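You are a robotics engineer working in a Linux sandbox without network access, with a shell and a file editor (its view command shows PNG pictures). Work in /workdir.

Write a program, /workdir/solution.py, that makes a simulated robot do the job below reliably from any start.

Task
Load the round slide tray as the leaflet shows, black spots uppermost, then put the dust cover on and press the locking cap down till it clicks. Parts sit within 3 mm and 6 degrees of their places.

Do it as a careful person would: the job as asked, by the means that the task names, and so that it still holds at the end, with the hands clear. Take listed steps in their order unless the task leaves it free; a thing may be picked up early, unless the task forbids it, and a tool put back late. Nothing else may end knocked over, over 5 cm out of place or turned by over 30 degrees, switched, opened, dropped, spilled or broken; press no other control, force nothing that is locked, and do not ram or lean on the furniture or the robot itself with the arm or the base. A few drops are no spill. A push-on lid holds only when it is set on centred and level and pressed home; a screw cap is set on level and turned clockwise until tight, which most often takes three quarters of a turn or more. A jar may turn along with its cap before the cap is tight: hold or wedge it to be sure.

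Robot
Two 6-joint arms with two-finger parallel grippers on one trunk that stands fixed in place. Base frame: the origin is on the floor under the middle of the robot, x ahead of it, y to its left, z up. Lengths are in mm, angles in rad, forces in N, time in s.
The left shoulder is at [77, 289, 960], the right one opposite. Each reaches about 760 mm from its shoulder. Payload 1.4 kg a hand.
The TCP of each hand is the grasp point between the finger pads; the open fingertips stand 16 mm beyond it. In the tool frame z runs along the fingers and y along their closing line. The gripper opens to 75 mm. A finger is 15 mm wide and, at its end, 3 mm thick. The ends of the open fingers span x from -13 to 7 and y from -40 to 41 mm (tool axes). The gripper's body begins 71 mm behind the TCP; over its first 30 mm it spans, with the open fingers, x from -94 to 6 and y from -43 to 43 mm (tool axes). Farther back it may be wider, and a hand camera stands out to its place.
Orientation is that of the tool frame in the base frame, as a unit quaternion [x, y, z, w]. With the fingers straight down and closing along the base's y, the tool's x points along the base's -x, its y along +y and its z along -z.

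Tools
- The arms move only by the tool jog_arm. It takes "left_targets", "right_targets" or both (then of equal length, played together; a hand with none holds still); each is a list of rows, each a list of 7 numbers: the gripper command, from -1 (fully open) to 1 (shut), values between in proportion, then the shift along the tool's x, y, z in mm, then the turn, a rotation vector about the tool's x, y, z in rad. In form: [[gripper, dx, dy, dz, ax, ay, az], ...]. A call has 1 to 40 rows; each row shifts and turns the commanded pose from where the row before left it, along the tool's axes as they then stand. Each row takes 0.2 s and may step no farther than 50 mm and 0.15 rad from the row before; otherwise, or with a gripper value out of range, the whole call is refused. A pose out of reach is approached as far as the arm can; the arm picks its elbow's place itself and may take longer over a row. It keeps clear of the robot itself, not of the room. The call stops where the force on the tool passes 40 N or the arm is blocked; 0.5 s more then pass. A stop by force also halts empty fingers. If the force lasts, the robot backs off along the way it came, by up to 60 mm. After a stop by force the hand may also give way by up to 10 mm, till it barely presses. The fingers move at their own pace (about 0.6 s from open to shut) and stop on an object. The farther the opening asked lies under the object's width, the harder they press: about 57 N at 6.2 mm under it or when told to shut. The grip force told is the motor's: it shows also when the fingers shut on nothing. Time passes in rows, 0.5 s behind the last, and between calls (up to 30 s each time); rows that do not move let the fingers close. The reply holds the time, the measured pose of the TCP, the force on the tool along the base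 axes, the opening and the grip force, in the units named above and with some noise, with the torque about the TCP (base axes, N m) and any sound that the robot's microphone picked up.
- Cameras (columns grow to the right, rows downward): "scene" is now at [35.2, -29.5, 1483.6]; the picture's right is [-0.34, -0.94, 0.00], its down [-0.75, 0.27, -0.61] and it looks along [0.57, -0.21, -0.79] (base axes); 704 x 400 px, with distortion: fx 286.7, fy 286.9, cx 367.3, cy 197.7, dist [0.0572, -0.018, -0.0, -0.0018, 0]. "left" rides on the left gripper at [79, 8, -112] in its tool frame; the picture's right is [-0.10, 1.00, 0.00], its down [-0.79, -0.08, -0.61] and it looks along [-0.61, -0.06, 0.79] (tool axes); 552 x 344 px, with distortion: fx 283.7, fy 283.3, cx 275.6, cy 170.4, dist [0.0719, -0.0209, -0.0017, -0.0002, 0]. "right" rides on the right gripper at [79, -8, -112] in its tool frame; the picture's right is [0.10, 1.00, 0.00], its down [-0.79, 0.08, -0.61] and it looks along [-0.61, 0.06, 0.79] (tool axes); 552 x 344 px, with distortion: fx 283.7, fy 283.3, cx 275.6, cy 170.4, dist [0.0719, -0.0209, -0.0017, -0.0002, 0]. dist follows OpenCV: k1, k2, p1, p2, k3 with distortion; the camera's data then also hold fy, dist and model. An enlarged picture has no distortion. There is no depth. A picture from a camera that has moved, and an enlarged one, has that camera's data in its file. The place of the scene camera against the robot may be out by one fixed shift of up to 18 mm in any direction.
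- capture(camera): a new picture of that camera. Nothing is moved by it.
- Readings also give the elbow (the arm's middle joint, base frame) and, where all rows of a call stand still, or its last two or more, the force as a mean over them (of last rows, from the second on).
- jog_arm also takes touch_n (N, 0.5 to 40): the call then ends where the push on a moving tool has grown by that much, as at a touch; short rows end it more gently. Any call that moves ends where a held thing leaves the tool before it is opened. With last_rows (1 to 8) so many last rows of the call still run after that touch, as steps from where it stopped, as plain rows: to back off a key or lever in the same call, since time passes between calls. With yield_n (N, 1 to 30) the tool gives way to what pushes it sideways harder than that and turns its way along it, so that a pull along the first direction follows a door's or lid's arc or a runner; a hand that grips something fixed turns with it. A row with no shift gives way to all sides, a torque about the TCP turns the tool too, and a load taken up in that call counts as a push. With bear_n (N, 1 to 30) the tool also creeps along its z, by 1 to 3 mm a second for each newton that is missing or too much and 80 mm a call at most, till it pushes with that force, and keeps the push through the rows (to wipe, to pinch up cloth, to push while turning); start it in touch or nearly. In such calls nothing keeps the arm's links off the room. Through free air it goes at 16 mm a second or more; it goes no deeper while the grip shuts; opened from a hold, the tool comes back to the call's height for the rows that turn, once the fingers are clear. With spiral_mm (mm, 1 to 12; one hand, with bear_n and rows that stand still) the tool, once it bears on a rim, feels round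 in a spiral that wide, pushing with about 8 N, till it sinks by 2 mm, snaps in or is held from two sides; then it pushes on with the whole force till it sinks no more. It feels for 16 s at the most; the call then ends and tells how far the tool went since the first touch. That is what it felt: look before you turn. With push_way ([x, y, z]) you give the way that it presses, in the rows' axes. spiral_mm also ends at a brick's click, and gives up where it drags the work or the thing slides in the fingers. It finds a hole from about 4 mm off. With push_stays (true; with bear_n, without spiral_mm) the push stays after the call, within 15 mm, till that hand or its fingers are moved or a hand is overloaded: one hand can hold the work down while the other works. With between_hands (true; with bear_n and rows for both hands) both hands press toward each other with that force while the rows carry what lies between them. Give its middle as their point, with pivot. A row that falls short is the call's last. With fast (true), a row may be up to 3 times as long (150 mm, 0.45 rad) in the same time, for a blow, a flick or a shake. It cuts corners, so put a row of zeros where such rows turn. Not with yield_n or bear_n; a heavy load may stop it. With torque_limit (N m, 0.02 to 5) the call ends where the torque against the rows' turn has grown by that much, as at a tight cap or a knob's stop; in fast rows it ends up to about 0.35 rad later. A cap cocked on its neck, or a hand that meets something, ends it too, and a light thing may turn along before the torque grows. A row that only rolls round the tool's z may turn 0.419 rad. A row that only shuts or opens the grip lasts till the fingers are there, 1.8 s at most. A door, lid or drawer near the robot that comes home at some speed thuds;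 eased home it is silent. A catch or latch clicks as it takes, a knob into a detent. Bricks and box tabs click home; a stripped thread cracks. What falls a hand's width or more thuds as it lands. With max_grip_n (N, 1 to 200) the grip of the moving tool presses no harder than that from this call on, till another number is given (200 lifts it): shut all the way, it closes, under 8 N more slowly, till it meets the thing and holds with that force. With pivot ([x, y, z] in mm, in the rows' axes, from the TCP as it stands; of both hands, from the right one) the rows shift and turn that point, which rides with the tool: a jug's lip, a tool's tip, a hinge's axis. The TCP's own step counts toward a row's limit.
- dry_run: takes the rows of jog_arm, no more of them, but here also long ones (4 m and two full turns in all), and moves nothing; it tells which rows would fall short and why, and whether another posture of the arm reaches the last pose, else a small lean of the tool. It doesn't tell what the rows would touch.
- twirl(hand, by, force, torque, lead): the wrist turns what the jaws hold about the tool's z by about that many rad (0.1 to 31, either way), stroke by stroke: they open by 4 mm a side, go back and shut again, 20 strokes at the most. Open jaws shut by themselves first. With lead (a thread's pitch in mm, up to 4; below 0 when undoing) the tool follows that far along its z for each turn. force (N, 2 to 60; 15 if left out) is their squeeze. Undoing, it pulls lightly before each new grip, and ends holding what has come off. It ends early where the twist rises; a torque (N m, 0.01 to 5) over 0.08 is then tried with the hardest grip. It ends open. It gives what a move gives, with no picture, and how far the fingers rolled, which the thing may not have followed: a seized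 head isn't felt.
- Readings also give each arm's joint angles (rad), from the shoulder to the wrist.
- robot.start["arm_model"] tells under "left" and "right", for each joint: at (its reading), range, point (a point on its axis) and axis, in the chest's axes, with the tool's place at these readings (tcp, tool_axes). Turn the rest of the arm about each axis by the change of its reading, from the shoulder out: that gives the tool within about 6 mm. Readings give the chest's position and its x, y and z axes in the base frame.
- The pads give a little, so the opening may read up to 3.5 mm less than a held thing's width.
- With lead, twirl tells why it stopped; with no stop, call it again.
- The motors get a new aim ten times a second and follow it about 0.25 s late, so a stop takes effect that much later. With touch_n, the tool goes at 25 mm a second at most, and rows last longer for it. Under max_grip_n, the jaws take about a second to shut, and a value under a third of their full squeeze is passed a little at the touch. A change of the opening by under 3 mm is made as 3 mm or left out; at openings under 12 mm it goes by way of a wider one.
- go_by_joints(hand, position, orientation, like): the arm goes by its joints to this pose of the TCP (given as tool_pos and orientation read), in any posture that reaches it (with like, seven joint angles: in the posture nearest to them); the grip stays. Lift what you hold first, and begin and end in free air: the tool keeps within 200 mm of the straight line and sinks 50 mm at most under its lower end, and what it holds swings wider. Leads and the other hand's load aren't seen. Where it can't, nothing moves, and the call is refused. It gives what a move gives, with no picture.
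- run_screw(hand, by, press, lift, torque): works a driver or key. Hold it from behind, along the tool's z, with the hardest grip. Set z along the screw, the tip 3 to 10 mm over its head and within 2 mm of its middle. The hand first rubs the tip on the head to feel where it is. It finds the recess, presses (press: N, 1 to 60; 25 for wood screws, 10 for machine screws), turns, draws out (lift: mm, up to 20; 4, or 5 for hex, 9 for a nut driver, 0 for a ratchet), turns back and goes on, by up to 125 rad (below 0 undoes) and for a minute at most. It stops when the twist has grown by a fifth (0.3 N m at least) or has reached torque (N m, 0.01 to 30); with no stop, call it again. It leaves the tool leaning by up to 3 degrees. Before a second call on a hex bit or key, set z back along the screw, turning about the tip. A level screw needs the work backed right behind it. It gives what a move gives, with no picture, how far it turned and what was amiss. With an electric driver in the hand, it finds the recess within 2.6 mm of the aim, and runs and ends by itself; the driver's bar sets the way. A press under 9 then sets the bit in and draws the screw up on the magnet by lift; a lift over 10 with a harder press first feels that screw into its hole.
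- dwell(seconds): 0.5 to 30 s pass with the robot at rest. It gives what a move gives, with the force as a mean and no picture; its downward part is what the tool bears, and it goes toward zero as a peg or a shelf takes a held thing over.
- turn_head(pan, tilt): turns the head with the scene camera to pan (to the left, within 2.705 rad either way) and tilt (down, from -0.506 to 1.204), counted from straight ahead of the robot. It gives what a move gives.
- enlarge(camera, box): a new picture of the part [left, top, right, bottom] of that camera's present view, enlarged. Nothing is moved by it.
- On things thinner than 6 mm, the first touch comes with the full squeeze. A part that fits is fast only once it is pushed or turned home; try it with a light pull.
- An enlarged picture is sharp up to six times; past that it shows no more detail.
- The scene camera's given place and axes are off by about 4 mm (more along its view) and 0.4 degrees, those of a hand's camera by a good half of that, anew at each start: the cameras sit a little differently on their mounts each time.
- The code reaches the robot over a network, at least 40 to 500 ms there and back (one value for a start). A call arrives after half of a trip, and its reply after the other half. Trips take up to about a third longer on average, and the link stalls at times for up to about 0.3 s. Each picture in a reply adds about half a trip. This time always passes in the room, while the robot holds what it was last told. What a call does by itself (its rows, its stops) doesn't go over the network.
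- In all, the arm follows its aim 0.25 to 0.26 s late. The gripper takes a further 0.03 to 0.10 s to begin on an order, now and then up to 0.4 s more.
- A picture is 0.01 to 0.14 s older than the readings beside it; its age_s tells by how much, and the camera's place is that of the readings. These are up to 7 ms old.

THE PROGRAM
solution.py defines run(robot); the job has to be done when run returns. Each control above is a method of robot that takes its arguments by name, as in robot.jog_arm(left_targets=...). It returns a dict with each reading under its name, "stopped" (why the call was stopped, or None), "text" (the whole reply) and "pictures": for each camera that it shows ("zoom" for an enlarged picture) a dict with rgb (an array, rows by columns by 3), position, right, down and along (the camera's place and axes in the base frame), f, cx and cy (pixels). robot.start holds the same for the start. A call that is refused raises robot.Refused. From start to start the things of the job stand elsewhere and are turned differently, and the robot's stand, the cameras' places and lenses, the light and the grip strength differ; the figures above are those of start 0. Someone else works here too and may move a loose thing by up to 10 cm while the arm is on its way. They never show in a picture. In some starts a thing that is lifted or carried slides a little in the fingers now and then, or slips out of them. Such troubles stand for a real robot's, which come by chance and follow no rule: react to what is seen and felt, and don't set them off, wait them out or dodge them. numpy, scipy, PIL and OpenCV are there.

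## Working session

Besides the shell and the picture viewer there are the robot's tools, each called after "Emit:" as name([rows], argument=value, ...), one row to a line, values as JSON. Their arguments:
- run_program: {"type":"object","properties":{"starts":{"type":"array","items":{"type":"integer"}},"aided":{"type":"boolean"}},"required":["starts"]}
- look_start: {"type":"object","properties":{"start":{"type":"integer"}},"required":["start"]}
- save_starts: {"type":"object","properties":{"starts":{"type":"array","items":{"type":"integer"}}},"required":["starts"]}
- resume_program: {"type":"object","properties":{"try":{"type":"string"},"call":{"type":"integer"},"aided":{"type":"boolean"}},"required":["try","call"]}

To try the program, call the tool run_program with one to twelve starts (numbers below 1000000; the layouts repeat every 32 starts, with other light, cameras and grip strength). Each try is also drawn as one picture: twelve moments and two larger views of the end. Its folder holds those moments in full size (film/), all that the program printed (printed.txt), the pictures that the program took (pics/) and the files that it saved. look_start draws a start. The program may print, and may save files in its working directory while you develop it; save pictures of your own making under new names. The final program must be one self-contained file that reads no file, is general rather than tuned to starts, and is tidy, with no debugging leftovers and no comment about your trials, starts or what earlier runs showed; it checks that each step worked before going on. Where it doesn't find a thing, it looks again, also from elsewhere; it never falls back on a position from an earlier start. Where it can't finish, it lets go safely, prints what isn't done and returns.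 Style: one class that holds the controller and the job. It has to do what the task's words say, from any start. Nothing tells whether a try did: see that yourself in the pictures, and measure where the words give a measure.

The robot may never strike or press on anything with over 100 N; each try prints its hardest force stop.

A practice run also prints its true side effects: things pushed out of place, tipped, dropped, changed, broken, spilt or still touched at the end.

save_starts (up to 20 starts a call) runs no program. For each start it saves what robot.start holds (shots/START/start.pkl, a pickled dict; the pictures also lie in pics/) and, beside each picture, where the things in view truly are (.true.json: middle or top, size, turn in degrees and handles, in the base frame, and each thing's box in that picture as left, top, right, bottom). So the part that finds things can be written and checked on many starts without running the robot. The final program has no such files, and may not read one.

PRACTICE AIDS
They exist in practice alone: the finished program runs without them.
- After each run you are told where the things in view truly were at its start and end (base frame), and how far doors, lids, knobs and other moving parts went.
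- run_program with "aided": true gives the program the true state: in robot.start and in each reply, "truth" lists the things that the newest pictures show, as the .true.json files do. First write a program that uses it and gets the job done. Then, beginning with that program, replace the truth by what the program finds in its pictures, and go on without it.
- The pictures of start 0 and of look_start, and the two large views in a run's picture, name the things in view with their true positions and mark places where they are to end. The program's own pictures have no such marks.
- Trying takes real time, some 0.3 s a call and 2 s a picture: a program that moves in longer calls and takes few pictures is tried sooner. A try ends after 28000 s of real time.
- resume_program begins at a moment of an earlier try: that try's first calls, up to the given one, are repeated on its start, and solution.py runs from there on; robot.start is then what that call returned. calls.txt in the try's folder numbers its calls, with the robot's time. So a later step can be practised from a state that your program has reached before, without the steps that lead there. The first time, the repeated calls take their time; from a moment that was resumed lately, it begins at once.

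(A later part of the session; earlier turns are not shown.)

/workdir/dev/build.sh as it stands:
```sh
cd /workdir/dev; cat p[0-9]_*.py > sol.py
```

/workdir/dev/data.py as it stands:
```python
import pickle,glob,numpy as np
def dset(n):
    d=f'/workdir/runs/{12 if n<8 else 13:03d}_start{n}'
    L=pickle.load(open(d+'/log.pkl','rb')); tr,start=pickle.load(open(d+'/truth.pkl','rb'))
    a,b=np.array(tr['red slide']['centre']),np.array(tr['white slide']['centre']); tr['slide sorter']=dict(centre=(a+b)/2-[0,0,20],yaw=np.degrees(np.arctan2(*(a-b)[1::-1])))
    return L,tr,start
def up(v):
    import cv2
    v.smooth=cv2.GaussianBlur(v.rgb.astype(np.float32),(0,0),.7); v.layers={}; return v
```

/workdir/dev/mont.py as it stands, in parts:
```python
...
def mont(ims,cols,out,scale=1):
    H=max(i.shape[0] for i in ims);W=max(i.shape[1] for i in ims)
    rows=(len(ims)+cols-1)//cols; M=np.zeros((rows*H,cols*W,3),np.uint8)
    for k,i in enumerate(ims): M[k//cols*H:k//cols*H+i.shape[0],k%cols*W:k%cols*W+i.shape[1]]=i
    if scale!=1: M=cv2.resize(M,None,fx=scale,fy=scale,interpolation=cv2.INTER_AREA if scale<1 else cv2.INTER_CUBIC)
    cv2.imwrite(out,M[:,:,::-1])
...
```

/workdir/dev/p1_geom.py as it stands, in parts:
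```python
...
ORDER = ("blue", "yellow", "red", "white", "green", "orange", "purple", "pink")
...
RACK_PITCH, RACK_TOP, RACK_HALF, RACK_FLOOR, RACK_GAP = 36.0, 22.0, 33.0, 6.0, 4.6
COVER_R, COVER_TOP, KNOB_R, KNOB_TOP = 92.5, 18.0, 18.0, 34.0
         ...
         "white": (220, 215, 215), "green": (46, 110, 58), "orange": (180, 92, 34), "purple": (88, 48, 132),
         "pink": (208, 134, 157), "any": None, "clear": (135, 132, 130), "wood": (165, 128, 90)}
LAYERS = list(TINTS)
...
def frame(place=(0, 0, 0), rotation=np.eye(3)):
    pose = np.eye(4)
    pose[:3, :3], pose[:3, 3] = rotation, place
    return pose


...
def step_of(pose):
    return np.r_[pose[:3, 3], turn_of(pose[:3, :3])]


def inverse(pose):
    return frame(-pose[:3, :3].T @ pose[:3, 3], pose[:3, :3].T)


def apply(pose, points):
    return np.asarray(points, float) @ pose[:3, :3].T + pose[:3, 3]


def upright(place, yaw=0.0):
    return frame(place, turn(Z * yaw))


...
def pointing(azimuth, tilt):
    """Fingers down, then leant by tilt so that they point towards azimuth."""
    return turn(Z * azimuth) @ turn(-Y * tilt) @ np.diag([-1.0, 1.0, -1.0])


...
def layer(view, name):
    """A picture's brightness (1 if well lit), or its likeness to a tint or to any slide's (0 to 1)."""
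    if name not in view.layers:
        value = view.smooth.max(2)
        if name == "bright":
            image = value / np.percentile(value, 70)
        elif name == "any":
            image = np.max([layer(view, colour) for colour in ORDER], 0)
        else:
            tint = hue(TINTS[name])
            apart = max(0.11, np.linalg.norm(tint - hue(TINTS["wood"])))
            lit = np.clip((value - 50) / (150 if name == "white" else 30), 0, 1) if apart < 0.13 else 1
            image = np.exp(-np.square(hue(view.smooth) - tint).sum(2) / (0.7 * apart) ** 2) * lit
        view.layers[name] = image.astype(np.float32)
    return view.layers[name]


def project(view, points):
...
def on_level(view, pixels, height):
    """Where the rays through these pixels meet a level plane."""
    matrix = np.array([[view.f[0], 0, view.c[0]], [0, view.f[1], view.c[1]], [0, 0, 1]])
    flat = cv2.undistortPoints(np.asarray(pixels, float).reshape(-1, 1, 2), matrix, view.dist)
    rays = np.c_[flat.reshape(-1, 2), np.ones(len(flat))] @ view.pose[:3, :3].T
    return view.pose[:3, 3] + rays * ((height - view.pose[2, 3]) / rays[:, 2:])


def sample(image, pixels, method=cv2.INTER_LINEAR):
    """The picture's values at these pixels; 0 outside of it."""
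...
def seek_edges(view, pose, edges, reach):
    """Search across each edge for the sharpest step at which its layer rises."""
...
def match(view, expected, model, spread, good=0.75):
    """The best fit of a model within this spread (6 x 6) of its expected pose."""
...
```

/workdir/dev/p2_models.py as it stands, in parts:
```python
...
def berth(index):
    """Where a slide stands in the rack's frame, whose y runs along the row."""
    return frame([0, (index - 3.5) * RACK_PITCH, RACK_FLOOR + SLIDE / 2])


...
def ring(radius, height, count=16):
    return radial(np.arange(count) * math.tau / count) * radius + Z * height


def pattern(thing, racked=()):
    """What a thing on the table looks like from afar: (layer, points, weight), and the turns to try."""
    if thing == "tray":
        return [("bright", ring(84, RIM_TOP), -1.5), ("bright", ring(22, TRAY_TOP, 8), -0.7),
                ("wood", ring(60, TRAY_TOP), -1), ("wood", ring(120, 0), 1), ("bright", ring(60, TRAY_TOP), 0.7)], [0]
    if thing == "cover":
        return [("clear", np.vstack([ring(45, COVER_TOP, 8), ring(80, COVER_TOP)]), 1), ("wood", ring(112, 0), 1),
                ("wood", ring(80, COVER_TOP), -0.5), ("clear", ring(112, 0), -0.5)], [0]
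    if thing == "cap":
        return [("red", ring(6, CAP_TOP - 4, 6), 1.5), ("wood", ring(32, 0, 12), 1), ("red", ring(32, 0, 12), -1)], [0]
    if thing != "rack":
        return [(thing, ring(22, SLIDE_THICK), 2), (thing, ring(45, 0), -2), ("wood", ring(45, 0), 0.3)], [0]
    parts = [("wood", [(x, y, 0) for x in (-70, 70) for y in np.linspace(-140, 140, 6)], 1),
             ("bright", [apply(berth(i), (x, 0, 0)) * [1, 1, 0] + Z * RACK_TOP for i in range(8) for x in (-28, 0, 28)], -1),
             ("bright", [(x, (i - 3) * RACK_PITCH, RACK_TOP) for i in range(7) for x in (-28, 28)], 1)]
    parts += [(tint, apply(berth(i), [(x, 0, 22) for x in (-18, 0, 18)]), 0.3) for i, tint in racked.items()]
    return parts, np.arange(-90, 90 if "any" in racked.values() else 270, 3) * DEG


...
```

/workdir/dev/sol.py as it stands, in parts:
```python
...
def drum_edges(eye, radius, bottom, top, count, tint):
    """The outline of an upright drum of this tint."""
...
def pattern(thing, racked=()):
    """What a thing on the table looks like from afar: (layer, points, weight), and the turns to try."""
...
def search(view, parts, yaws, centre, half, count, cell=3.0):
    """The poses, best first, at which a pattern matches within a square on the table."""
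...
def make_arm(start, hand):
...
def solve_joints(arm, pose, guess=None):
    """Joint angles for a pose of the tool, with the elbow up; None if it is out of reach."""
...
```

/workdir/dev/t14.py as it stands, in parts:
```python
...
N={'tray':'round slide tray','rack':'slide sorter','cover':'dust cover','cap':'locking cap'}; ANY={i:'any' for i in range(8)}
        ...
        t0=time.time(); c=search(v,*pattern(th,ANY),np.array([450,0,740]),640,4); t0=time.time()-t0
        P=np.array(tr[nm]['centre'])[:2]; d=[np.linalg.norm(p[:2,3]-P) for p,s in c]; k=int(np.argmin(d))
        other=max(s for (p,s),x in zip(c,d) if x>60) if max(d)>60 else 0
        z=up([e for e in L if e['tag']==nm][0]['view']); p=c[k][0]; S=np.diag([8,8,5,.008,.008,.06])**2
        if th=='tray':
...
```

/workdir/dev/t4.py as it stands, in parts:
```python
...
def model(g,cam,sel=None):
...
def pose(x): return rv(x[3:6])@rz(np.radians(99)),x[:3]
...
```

View /workdir/pics/a.png

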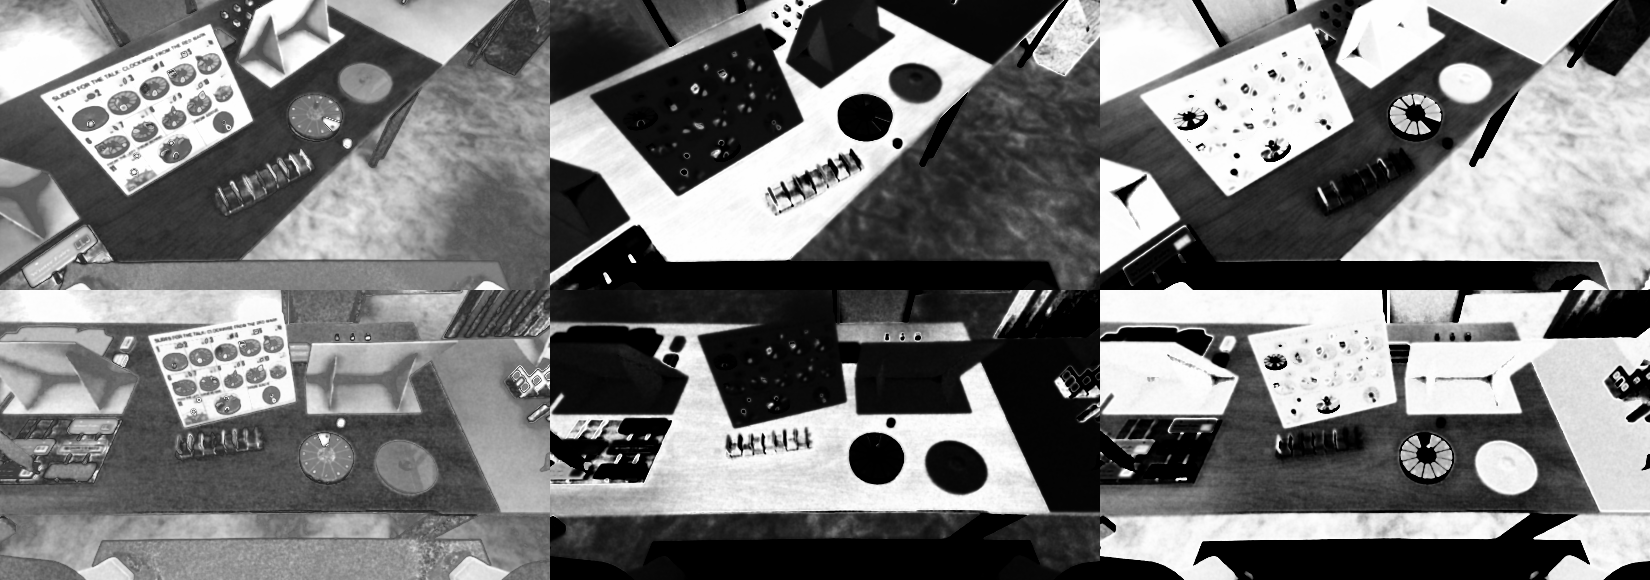

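```bash
cd /workdir/dev; python3 - <<'E'
s=open('p1_geom.py').read()
s=s.replace('''image = np.max([layer(view, colour) for colour in ORDER], 0)''','''image = 1 - layer(view, "wood")''').replace('''or its likeness to a tint or to any slide's (0 to 1)''','''or its likeness (0 to 1) to a tint or to any but wood''')
s=s.replace('"clear": (135, 132, 130), "wood": (165, 128, 90)','"clear": (122, 118, 116), "wood": (163, 127, 89)')
open('p1_geom.py','w').write(s)
s=open('p2_models.py').read()
a=s.index('    parts = [("wood", [(x, y, 0)'); b=s.index('    return parts, np.arange(-90')
s=s[:a]+'''    around = [(x, y, 0) for x in (-62, 62) for y in np.linspace(-140, 140, 6)]
    around += [(x, y, 0) for x in (-20, 20) for y in (-158, 158)]
    parts = [("wood", around, 2),
             ("bright", [(x, (i - 3.5) * RACK_PITCH, RACK_TOP) for i in range(8) for x in (-28, 0, 28)], -1.5),
             ("bright", [(x, (i - 3) * RACK_PITCH, RACK_TOP) for i in range(7) for x in (-28, 28)], 1)]
    parts += [(tint, apply(berth(i), [(x, 0, 22) for x in (-18, 0, 18)]), 0.2) for i, tint in racked.items()]
'''+s[b:]
s=s.replace('''("wood", ring(80, COVER_TOP), -0.5), ("clear", ring(112, 0), -0.5)]''','''("wood", ring(80, COVER_TOP), -0.5), ("clear", ring(112, 0), -1)]''')
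open('p2_models.py','w').write(s)
s=open('t14.py').read()
s=s.replace("z=up([e for e in L if e['tag']==nm][0]['view'])","z=up(([e for e in L if e['tag']==nm]+L)[0]['view'])").replace("for p,s in c]; k=","for p,s in c]; c=[(p,s if th=='tray' or np.linalg.norm(p[:2,3]-tr[N['tray']]['centre'][:2])>100 else 0) for p,s in c]; k=")
open('t14.py','w').write(s)
E
bash build.sh; time python3 t14.py
```

```text
 0 | tray #0 21 0.65/0.00 sh 0.96 +0.4 2.0 | rack #0 13 3.20/2.63 sh 0.89 reorblpigryepuwh 0.85 | cover #0 32 1.53/0.97 sh 0.93  | cap #0 23 2.13/1.37 sh 0.68 
 1 | tray #0 10 0.66/0.05 sh 0.96 +0.0 1.9 | rack #0 13 3.04/2.50 sh 0.79 reorblpigryepuwh 0.86 | cover #0 23 1.57/0.92 sh 0.79  | cap #0 12 2.27/1.47 sh 0.85 
 2 | tray #0 11 0.92/-0.17 sh 0.88 +0.2 2.0 | rack #0  7 3.16/2.71 sh 0.95 reorblpigryepuwh 0.86 | cover #0 20 1.77/0.89 sh 0.93  | cap #0 18 2.31/1.47 sh 0.61 
 3 | tray #0  8 0.58/-0.22 sh 0.89 -0.2 1.9 | rack #0 11 2.62/2.35 sh 0.78 reorblpigryepuwh 0.30 | cover #0 15 1.44/0.76 sh 0.98  | cap #0  9 2.12/1.21 sh 0.80 
 4 | tray #0 13 0.89/0.02 sh 0.91 -0.1 2.0 | rack #0 12 3.00/2.80 sh 0.75 reorblpigryepuwh 0.44 | cover #0  9 1.70/0.95 sh 0.82  | cap #0 12 2.16/1.34 sh 0.61 
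 5 | tray #0 20 0.79/-0.07 sh 0.90 -0.4 2.0 | rack #0 18 2.86/2.71 sh 0.96 reorblpigryepuwh 0.88 | cover #0 27 1.74/0.95 sh 0.91  | cap #0 21 2.00/1.34 sh 0.57 
 6 | tray #0 11 0.75/0.06 sh 0.95 +0.2 2.0 | rack #0  9 3.16/2.73 sh 0.95 reorblpigryepuwh 0.82 | cover #0 20 1.56/0.94 sh 0.97  | cap #0 12 2.24/1.43 sh 0.60 
 7 | tray #0 13 0.92/-0.01 sh 0.92 -0.1 2.0 | rack #0  5 2.84/2.76 sh 0.93 reorblpigryepuwh 0.77 | cover #0 21 1.77/0.88 sh 0.93  | cap #0 14 2.30/1.37 sh 0.76 
 8 | tray #0 17 0.86/-0.02 sh 0.92 +0.4 2.0 | rack #0 422 2.75/2.75 sh 0.00 blyerewhgrorpupi 0.00 | cover #0 21 1.66/0.94 sh 0.94  | cap #0 18 2.09/1.34 sh 0.68 
 9 | tray #0 16 0.79/-0.08 sh 0.95 +0.0 2.0 | rack #0 16 2.95/2.66 sh 0.98 reorblpigryepuwh 0.75 | cover #0 12 1.64/0.87 sh 0.94  | cap #0 14 2.25/1.32 sh 0.55 
10 | tray #0 19 0.83/-0.14 sh 0.94 -0.1 2.2 | rack #0 17 2.93/2.58 sh 0.96 reorblpigryepuwh 0.85 | cover #0 28 1.69/0.86 sh 0.81  | cap #0 21 2.15/1.43 sh 0.62 
11 | tray #0 16 0.80/-0.00 sh 0.91 +0.9 2.2 | rack #0 20 2.98/2.75 sh 0.96 reorblpigryepuwh 0.86 | cover #0 13 1.77/0.88 sh 0.93  | cap #0 16 2.30/1.30 sh 0.68 
12 | tray #0 17 0.80/-0.05 sh 0.90 -0.3 2.0 | rack #3 17 2.60/2.69 sh 0.96 reorblpigryepuwh 0.85 | cover #0 15 1.71/0.88 sh 0.91  | cap #0 15 2.25/1.36 sh 0.68 
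13 | tray #0 22 0.78/-0.02 sh 0.94 -0.2 2.0 | rack #2 24 2.64/2.71 sh 0.93 reorblpigryepuwh 0.74 | cover #0 33 1.75/0.95 sh 0.95  | cap #0 29 2.18/1.45 sh 0.82 
14 | tray #0 17 0.78/-0.11 sh 0.89 +0.4 1.9 | rack #0 18 3.20/2.77 sh 0.90 reorblpigryepuwh 0.72 | cover #0  8 1.70/0.87 sh 0.83  | cap #0 17 2.31/1.50 sh 0.63 
15 | tray #0  4 0.79/0.03 sh 0.89 -0.0 2.0 | rack #0  6 3.08/2.82 sh 0.88 reorblpigryepuwh 0.88 | cover #1 14 0.97/0.93 sh 0.61  | cap #0  8 2.12/1.51 sh 0.71 
0.09081530570983887
real	0m23.813s
user	0m22.871s
sys	0m1.252s
```

```bash
cd /workdir/dev; cat > t16.py <<'E'
from data import *; from sol import *; from mont import mont
np.set_printoptions(precision=2,suppress=True,linewidth=190)
ANY={i:'any' for i in range(8)}; o=[]
for n in (8,12,13):
    L,tr,st=dset(n); v=up(L[0]['view']); parts,yaws=pattern('rack',ANY); im=v.rgb.copy()
    c=search(v,parts,yaws,np.array([450,0,740]),640,5); c+=search(v,parts,yaws,np.array([*tr['slide sorter']['centre'][:2],740]),30,1)
    for p,s in c:
        comp=[np.minimum(sample(layer(v,a),project(v,apply(p,b))),1).mean() for a,b,w in parts]; print(n,p[:2,3],round(s,2),np.array(comp[:3]),np.mean(comp[3:]).round(2))
        cv2.polylines(im,[project(v,apply(p,[(x,y,22) for x,y in((-33,-142),(33,-142),(33,142),(-33,142))])).astype(np.int32)],True,(0,255,0))
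    o.append(im[40:330,80:630])
mont(o,3,'/workdir/pics/a.png')
E
python3 t16.py
```

```text
8 [546. 552.] 2.75 [0.75 0.59 0.7 ] 0.9
8 [543. 588.] 2.74 [0.73 0.54 0.59] 0.96
8 [573. 552.] 2.64 [0.7  0.61 0.75] 0.87
8 [447. 624.] 2.63 [0.87 0.55 0.6 ] 0.77
8 [504. 576.] 2.57 [0.78 0.57 0.57] 0.82
8 [507.5 130.5] 2.5 [0.92 0.63 0.7 ] 0.6
12 [522. 552.] 2.69 [0.77 0.59 0.69] 0.84
12 [522. 591.] 2.66 [0.73 0.55 0.6 ] 0.92
12 [552. 558.] 2.65 [0.73 0.6  0.71] 0.87
12 [546. 150.] 2.6 [0.88 0.59 0.69] 0.71
12 [417. 630.] 2.6 [0.84 0.57 0.65] 0.77
12 [549. 152.] 2.6 [0.9  0.59 0.66] 0.69
13 [504. 483.] 2.71 [0.73 0.6  0.76] 0.88
13 [504. 540.] 2.69 [0.75 0.55 0.56] 0.92
13 [537. 102.] 2.64 [0.9  0.55 0.72] 0.67
13 [537. 492.] 2.6 [0.7  0.62 0.75] 0.86
13 [405. 636.] 2.58 [0.76 0.53 0.63] 0.79
13 [537.5 103.5] 2.64 [0.9  0.56 0.72] 0.67
```

View /workdir/pics/a.png

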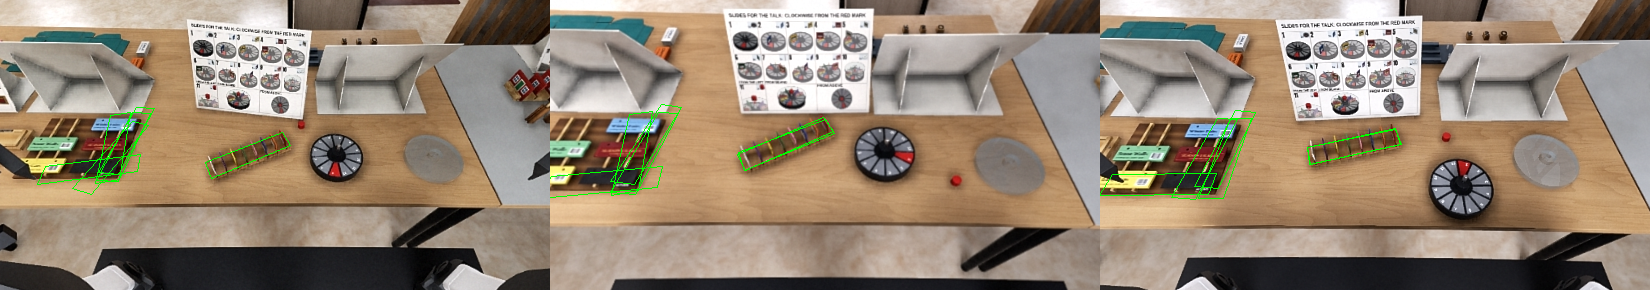

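```bash
cd /workdir/dev; python3 - <<'E'
s=open('p2_models.py').read()
a=s.index('    parts = [("wood", around, 2)'); b=s.index('    parts += [(tint, apply(berth')
s=s[:a]+'''    slots = [(x, (i - 3.5) * RACK_PITCH, RACK_TOP) for i in range(8) for x in (-28, 0, 28)]
    blocks = [(x, (i - 3) * RACK_PITCH, RACK_TOP) for i in range(7) for x in (-28, 28)]
    parts = [("wood", around, 3), ("bright", slots, -2), ("bright", blocks, 1), ("wood", blocks, 1)]
'''+s[b:]
open('p2_models.py','w').write(s)
E
bash build.sh; python3 t14.py | cut -d'|' -f1,3
cat > t17.py <<'E'
from data import *; from sol import *; from mont import mont; from show import pic
np.set_printoptions(precision=2,suppress=True,linewidth=190)
o=[]
for n,cam in ((9,'right'),(10,'right'),(5,'scene'),(2,'right')):
  for nm,model,H in(('locking cap',cap_edges,40),('dust cover',cover_edges,140)):
    L,tr,st=dset(n); e=[e for e in L if e['tag']==nm and e['view'].camera==cam][0]; v=up(e['view']); P=upright([*tr[nm]['centre'][:2],740])
    f=match(v,P,model,np.diag([15,15,3,.005,.005,.06])**2); print(n,nm,f.agree,round(f.share,2),step_of(inverse(P)@f.pose)[:3])
    px=project(v,apply(f.pose,model(apply(inverse(f.pose),v.pose[:3,3]))[:,:3])); e['marks']=[px]; c=px.mean(0); H=int(np.ptp(px,axis=0).max()*.62); 
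    e['view'].rgb=cv2.copyMakeBorder(v.rgb,200,200,200,200,0); e['marks']=[px+200]; c=(c+200).astype(int)
    o.append(cv2.resize(pic(e,n,205/H,(c[0]-H,c[1]-H,c[0]+H,c[1]+H)),(410,410)))
mont(o,4,'/workdir/pics/a.png')
E
python3 t17.py
```

```text
 0 | rack #0 16 4.53/4.00 sh 0.90 reorblpigryepuwh 0.85 
 1 | rack #0 13 4.20/3.74 sh 0.80 reorblpigryepuwh 0.86 
 2 | rack #0  7 4.18/3.81 sh 0.95 reorblpigryepuwh 0.86 
 3 | rack #0 11 4.00/3.57 sh 0.78 reorblpigryepuwh 0.30 
 4 | rack #0 10 3.92/3.75 sh 0.77 reorblpigryepuwh 0.45 
 5 | rack #0 21 3.89/3.70 sh 0.96 reorblpigryepuwh 0.88 
 6 | rack #0 12 4.63/4.09 sh 0.95 reorblpigryepuwh 0.82 
 7 | rack #0 14 4.23/3.83 sh 0.93 reorblpigryepuwh 0.77 
 8 | rack #0 21 3.74/3.71 sh 0.93 reorblpigryepuwh 0.82 
 9 | rack #0 13 4.03/3.79 sh 0.98 reorblpigryepuwh 0.75 
10 | rack #0 17 4.35/3.84 sh 0.96 reorblpigryepuwh 0.85 
11 | rack #0 21 4.22/0.00 sh 0.96 reorblpigryepuwh 0.86 
12 | rack #0 17 3.88/3.77 sh 0.96 reorblpigryepuwh 0.85 
13 | rack #2 19 3.68/3.80 sh 0.81 orblpigryepuwhre 0.12 
14 | rack #0 18 4.27/3.87 sh 0.90 reorblpigryepuwh 0.72 
15 | rack #0  6 4.03/3.83 sh 0.88 reorblpigryepuwh 0.88 
0.084442138671875
9 locking cap 41 0.98 [-0.19  1.39 -6.01]
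9 dust cover 68 0.94 [-0.97  0.3  -2.85]
10 locking cap 40 1.0 [ 2.68 -3.42 -5.29]
10 dust cover 66 0.94 [-1.42 -6.84 -1.62]
5 locking cap 23 0.57 [15.92  4.94 -0.11]
5 dust cover 87 0.92 [20.78  2.86 -1.46]
2 locking cap 40 1.0 [-0.84 -0.19 -6.67]
2 dust cover 68 0.97 [-1.68 -0.04 -4.35]
```

View /workdir/pics/a.png

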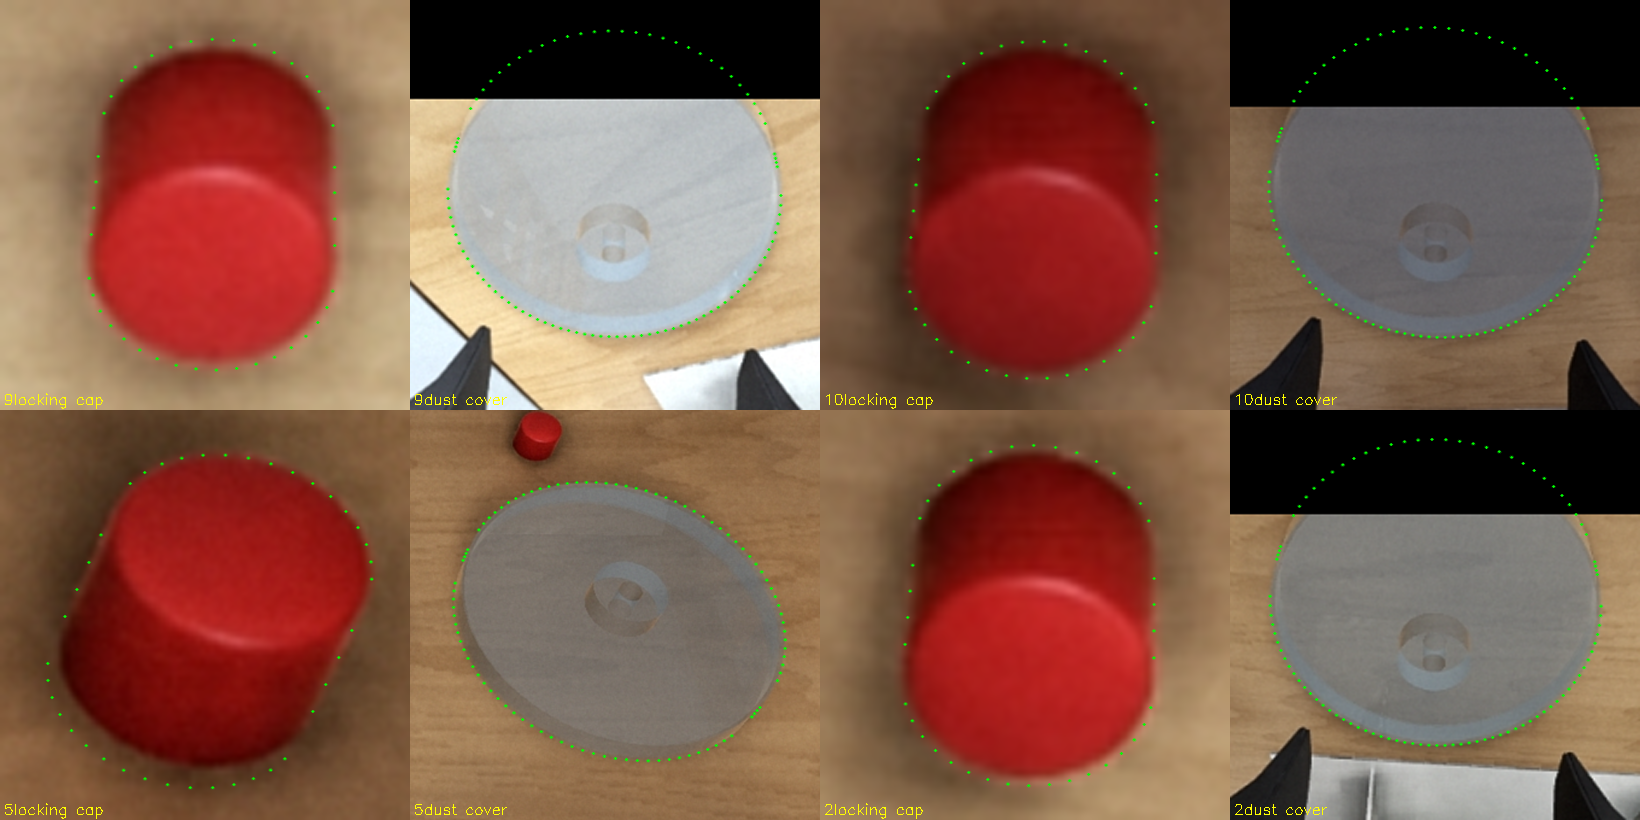

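```bash
cd /workdir/dev; cat > t18.py <<'E'
from data import *; from sol import *
np.set_printoptions(precision=2,suppress=True,linewidth=190)
for nm,tint,r0,h0,cnt in (('locking cap','red',12.6,20,36),('dust cover','clear',92,18,96)):
  for cam in('scene','right'):
    out=[]
    for n in range(1,15):
        L,tr,st=dset(n); es=[e for e in L if e['tag']==nm and e['view'].camera==cam]
        if not es: continue
        v=up(es[0]['view']); P=upright([*tr[nm]['centre'][:2],740]); x=np.array([r0,h0],float)
        if cam=='scene':
            z=up(L[1]['view']); t=tr['round slide tray']; T=upright([*t['centre'][:2],740],(t['yaw']-90)*DEG); f=match(z,T,tray_edges,np.diag([15,15,10,.005,.005,.01])**2); v.pose=frame(T[:3,3]-f.pose[:3,3])@v.pose
        for it in range(3):
            mod=lambda e,x=x:drum_edges(e,x[0],0,x[1],cnt,tint); f=match(v,P,mod,np.diag([8,8,.5,.002,.002,.06])**2); eye=apply(inverse(f.pose),v.pose[:3,3]); ed=mod(eye)
            tg,nr,fo,se=seek_edges(v,f.pose,ed,4); p=ed[fo,:3]
            def r(y): return ((project(v,apply(f.pose,p*[y[0]/x[0],y[0]/x[0],y[1]/x[1]]+[y[2],y[3],0]))-tg[fo])*nr[fo]).sum(1)
            from scipy.optimize import least_squares
            x=least_squares(r,[*x,0,0],loss='cauchy',f_scale=.7).x[:2]
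        out.append(x)
    print(nm,cam,np.median(out,0),np.std(out,0))
E
python3 t18.py; cat ../runs/013_start15/trace.txt | cut -c1-150 | head -20
```

```text
locking cap scene [12.69 18.74] [0.13 0.49]
locking cap right [12.46 18.77] [0.21 0.43]
dust cover scene [92.2  18.38] [0.13 0.65]
dust cover right [91.41 16.32] [18.47 48.29]
#5 15.6 left tray n=313 share=0.90 [5.1  5.79 5.5 ] [ 1.43 -0.62 -1.5 ]
#6 18.4 left tray n=267 share=0.89 [-0.01  2.35  1.01] [ 0.07 -0.08 -0.14]
#7 22.7 left tray n=280 share=0.93 [-0.48 -2.29 -0.93] [0.15 0.04 0.14]
#10 37.4 right tray n=311 share=0.85 [-2.2  -9.59  0.9 ] [-0.94  0.4   1.69]
#11 40.2 right tray n=268 share=0.76 [ 1.72 -0.25  0.55] [-0.1  -0.   -0.15]
#12 44.5 right tray n=287 share=0.87 [-1.16  0.62  1.06] [-0.36 -0.08 -0.  ]
left [ 0.41  0.17  0.54 -0.39  1.93  0.86] [1.13 0.65 3.31] [-0.09  0.16  0.08  0.01] sd [0.18 0.44 0.82 0.59 0.14 0.43] [0.94 1.75 1.  ]
right [-0.13  0.32 -0.26  0.9   0.81  1.04] [-0.64 -1.22 -2.47] [-0.02 -0.06 -0.02  0.04] sd [0.25 0.37 0.5  0.53 0.13 0.45] [0.94 1.46 1.06]
scene [0. 0. 0.] table [740.68] tray [ 430.54 -194.51  157.79]
```

```bash
cd /workdir/dev; python3 - <<'E'
from data import *; from sol import *
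np.set_printoptions(precision=1,suppress=True,linewidth=190)
for n in (0,2,3,10,15):
    L,tr,st=dset(n); v=up(L[0]['view']); z=up(L[1]['view']); t=tr['round slide tray']; T=upright([*t['centre'][:2],740],(t['yaw']-90)*DEG); f=match(z,T,tray_edges,np.diag([15,15,10,.005,.005,.01])**2); v.pose=frame(T[:3,3]-f.pose[:3,3])@v.pose
    dark=(v.smooth.max(2)<62).astype(np.uint8); dark=cv2.morphologyEx(dark,cv2.MORPH_OPEN,np.ones((9,9))); k,lab=cv2.connectedComponents(dark); r,c=np.nonzero(lab==lab[int(v.c[1])+135,352])
    P=on_level(v,np.c_[c,r],893); m=P[:,0]>np.percentile(P[:,0],99.5)-12; print(n,P[m].min(0),P[m].max(0))
L,tr,st=dset(15); arm=make_arm(st,'right'); print(arm.limits/DEG, st['arm_model']['right'].keys())
P=np.array([184,-435,766.])
for az in (-120,-90,-47,0,40,70):
  print(az,[None if (q:=solve_joints(arm,frame(P,pointing(az*DEG,t*DEG)))) is None else (q/DEG).round().tolist() for t in (-20,0,20)])
E
python3 - <<'E'
import sys; sys.path.insert(0,'/workdir/dev')
from data import *; from mont import mont; import cv2,glob
L,tr,st=dset(15); f=sorted(glob.glob('/workdir/runs/013_start15/film/*')); print(f[-4:])
mont([L[0]['view'].rgb, cv2.resize(cv2.imread(f[-2])[...,::-1],(704,400))],2,'/workdir/pics/a.png')
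E
```

```text
0 [ 148.3 -406.6  893. ] [185.  416.4 893. ]
2 [ 142.7 -409.7  893. ] [156.9 404.5 893. ]
3 [ 189.9 -397.8  893. ] [ 215.4 -286.9  893. ]
10 [ 186.2 -390.5  893. ] [ 211.9 -281.   893. ]
15 [ 140.9 -405.3  893. ] [155.1 406.6 893. ]
[[-148.  173.]
 [ -88.  118.]
 [   2.  175.]
 [ -88.   88.]
 [   2.  178.]
 [-118.  118.]] dict_keys(['at', 'range', 'point', 'axis', 'slides', 'tcp', 'tool_axes'])
-120 [[-71.0, 24.0, 141.0, 28.0, 75.0, 47.0], [-59.0, 10.0, 151.0, 18.0, 90.0, 61.0], [-43.0, 4.0, 157.0, 14.0, 109.0, 77.0]]
-90 [[-62.0, 30.0, 131.0, 37.0, 81.0, 27.0], [-55.0, 13.0, 147.0, 20.0, 90.0, 35.0], [-44.0, 0.0, 162.0, 4.0, 104.0, 44.0]]
-47 [[-47.0, 32.0, 126.0, 41.0, 90.0, -0.0], [-47.0, 15.0, 145.0, 20.0, 90.0, -0.0], [-47.0, -1.0, 164.0, -3.0, 90.0, -0.0]]
0 [[-31.0, 29.0, 133.0, 36.0, 100.0, -30.0], [-39.0, 13.0, 148.0, 19.0, 90.0, -39.0], [-51.0, 1.0, 161.0, 5.0, 75.0, -49.0]]
40 [[-20.0, 21.0, 147.0, 23.0, 107.0, -58.0], [-34.0, 8.0, 154.0, 18.0, 90.0, -74.0], [-52.0, 6.0, 155.0, 20.0, 70.0, -92.0]]
70 [[-15.0, 13.0, 161.0, 8.0, 110.0, -85.0], [-34.0, 4.0, 159.0, 17.0, 90.0, -104.0], [-52.0, 10.0, 150.0, 31.0, 73.0, -123.0]]
['/workdir/runs/013_start15/film/08_40s.png', '/workdir/runs/013_start15/film/09_46s.png', '/workdir/runs/013_start15/film/10_52s.png', '/workdir/runs/013_start15/film/11_52s.png']
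```

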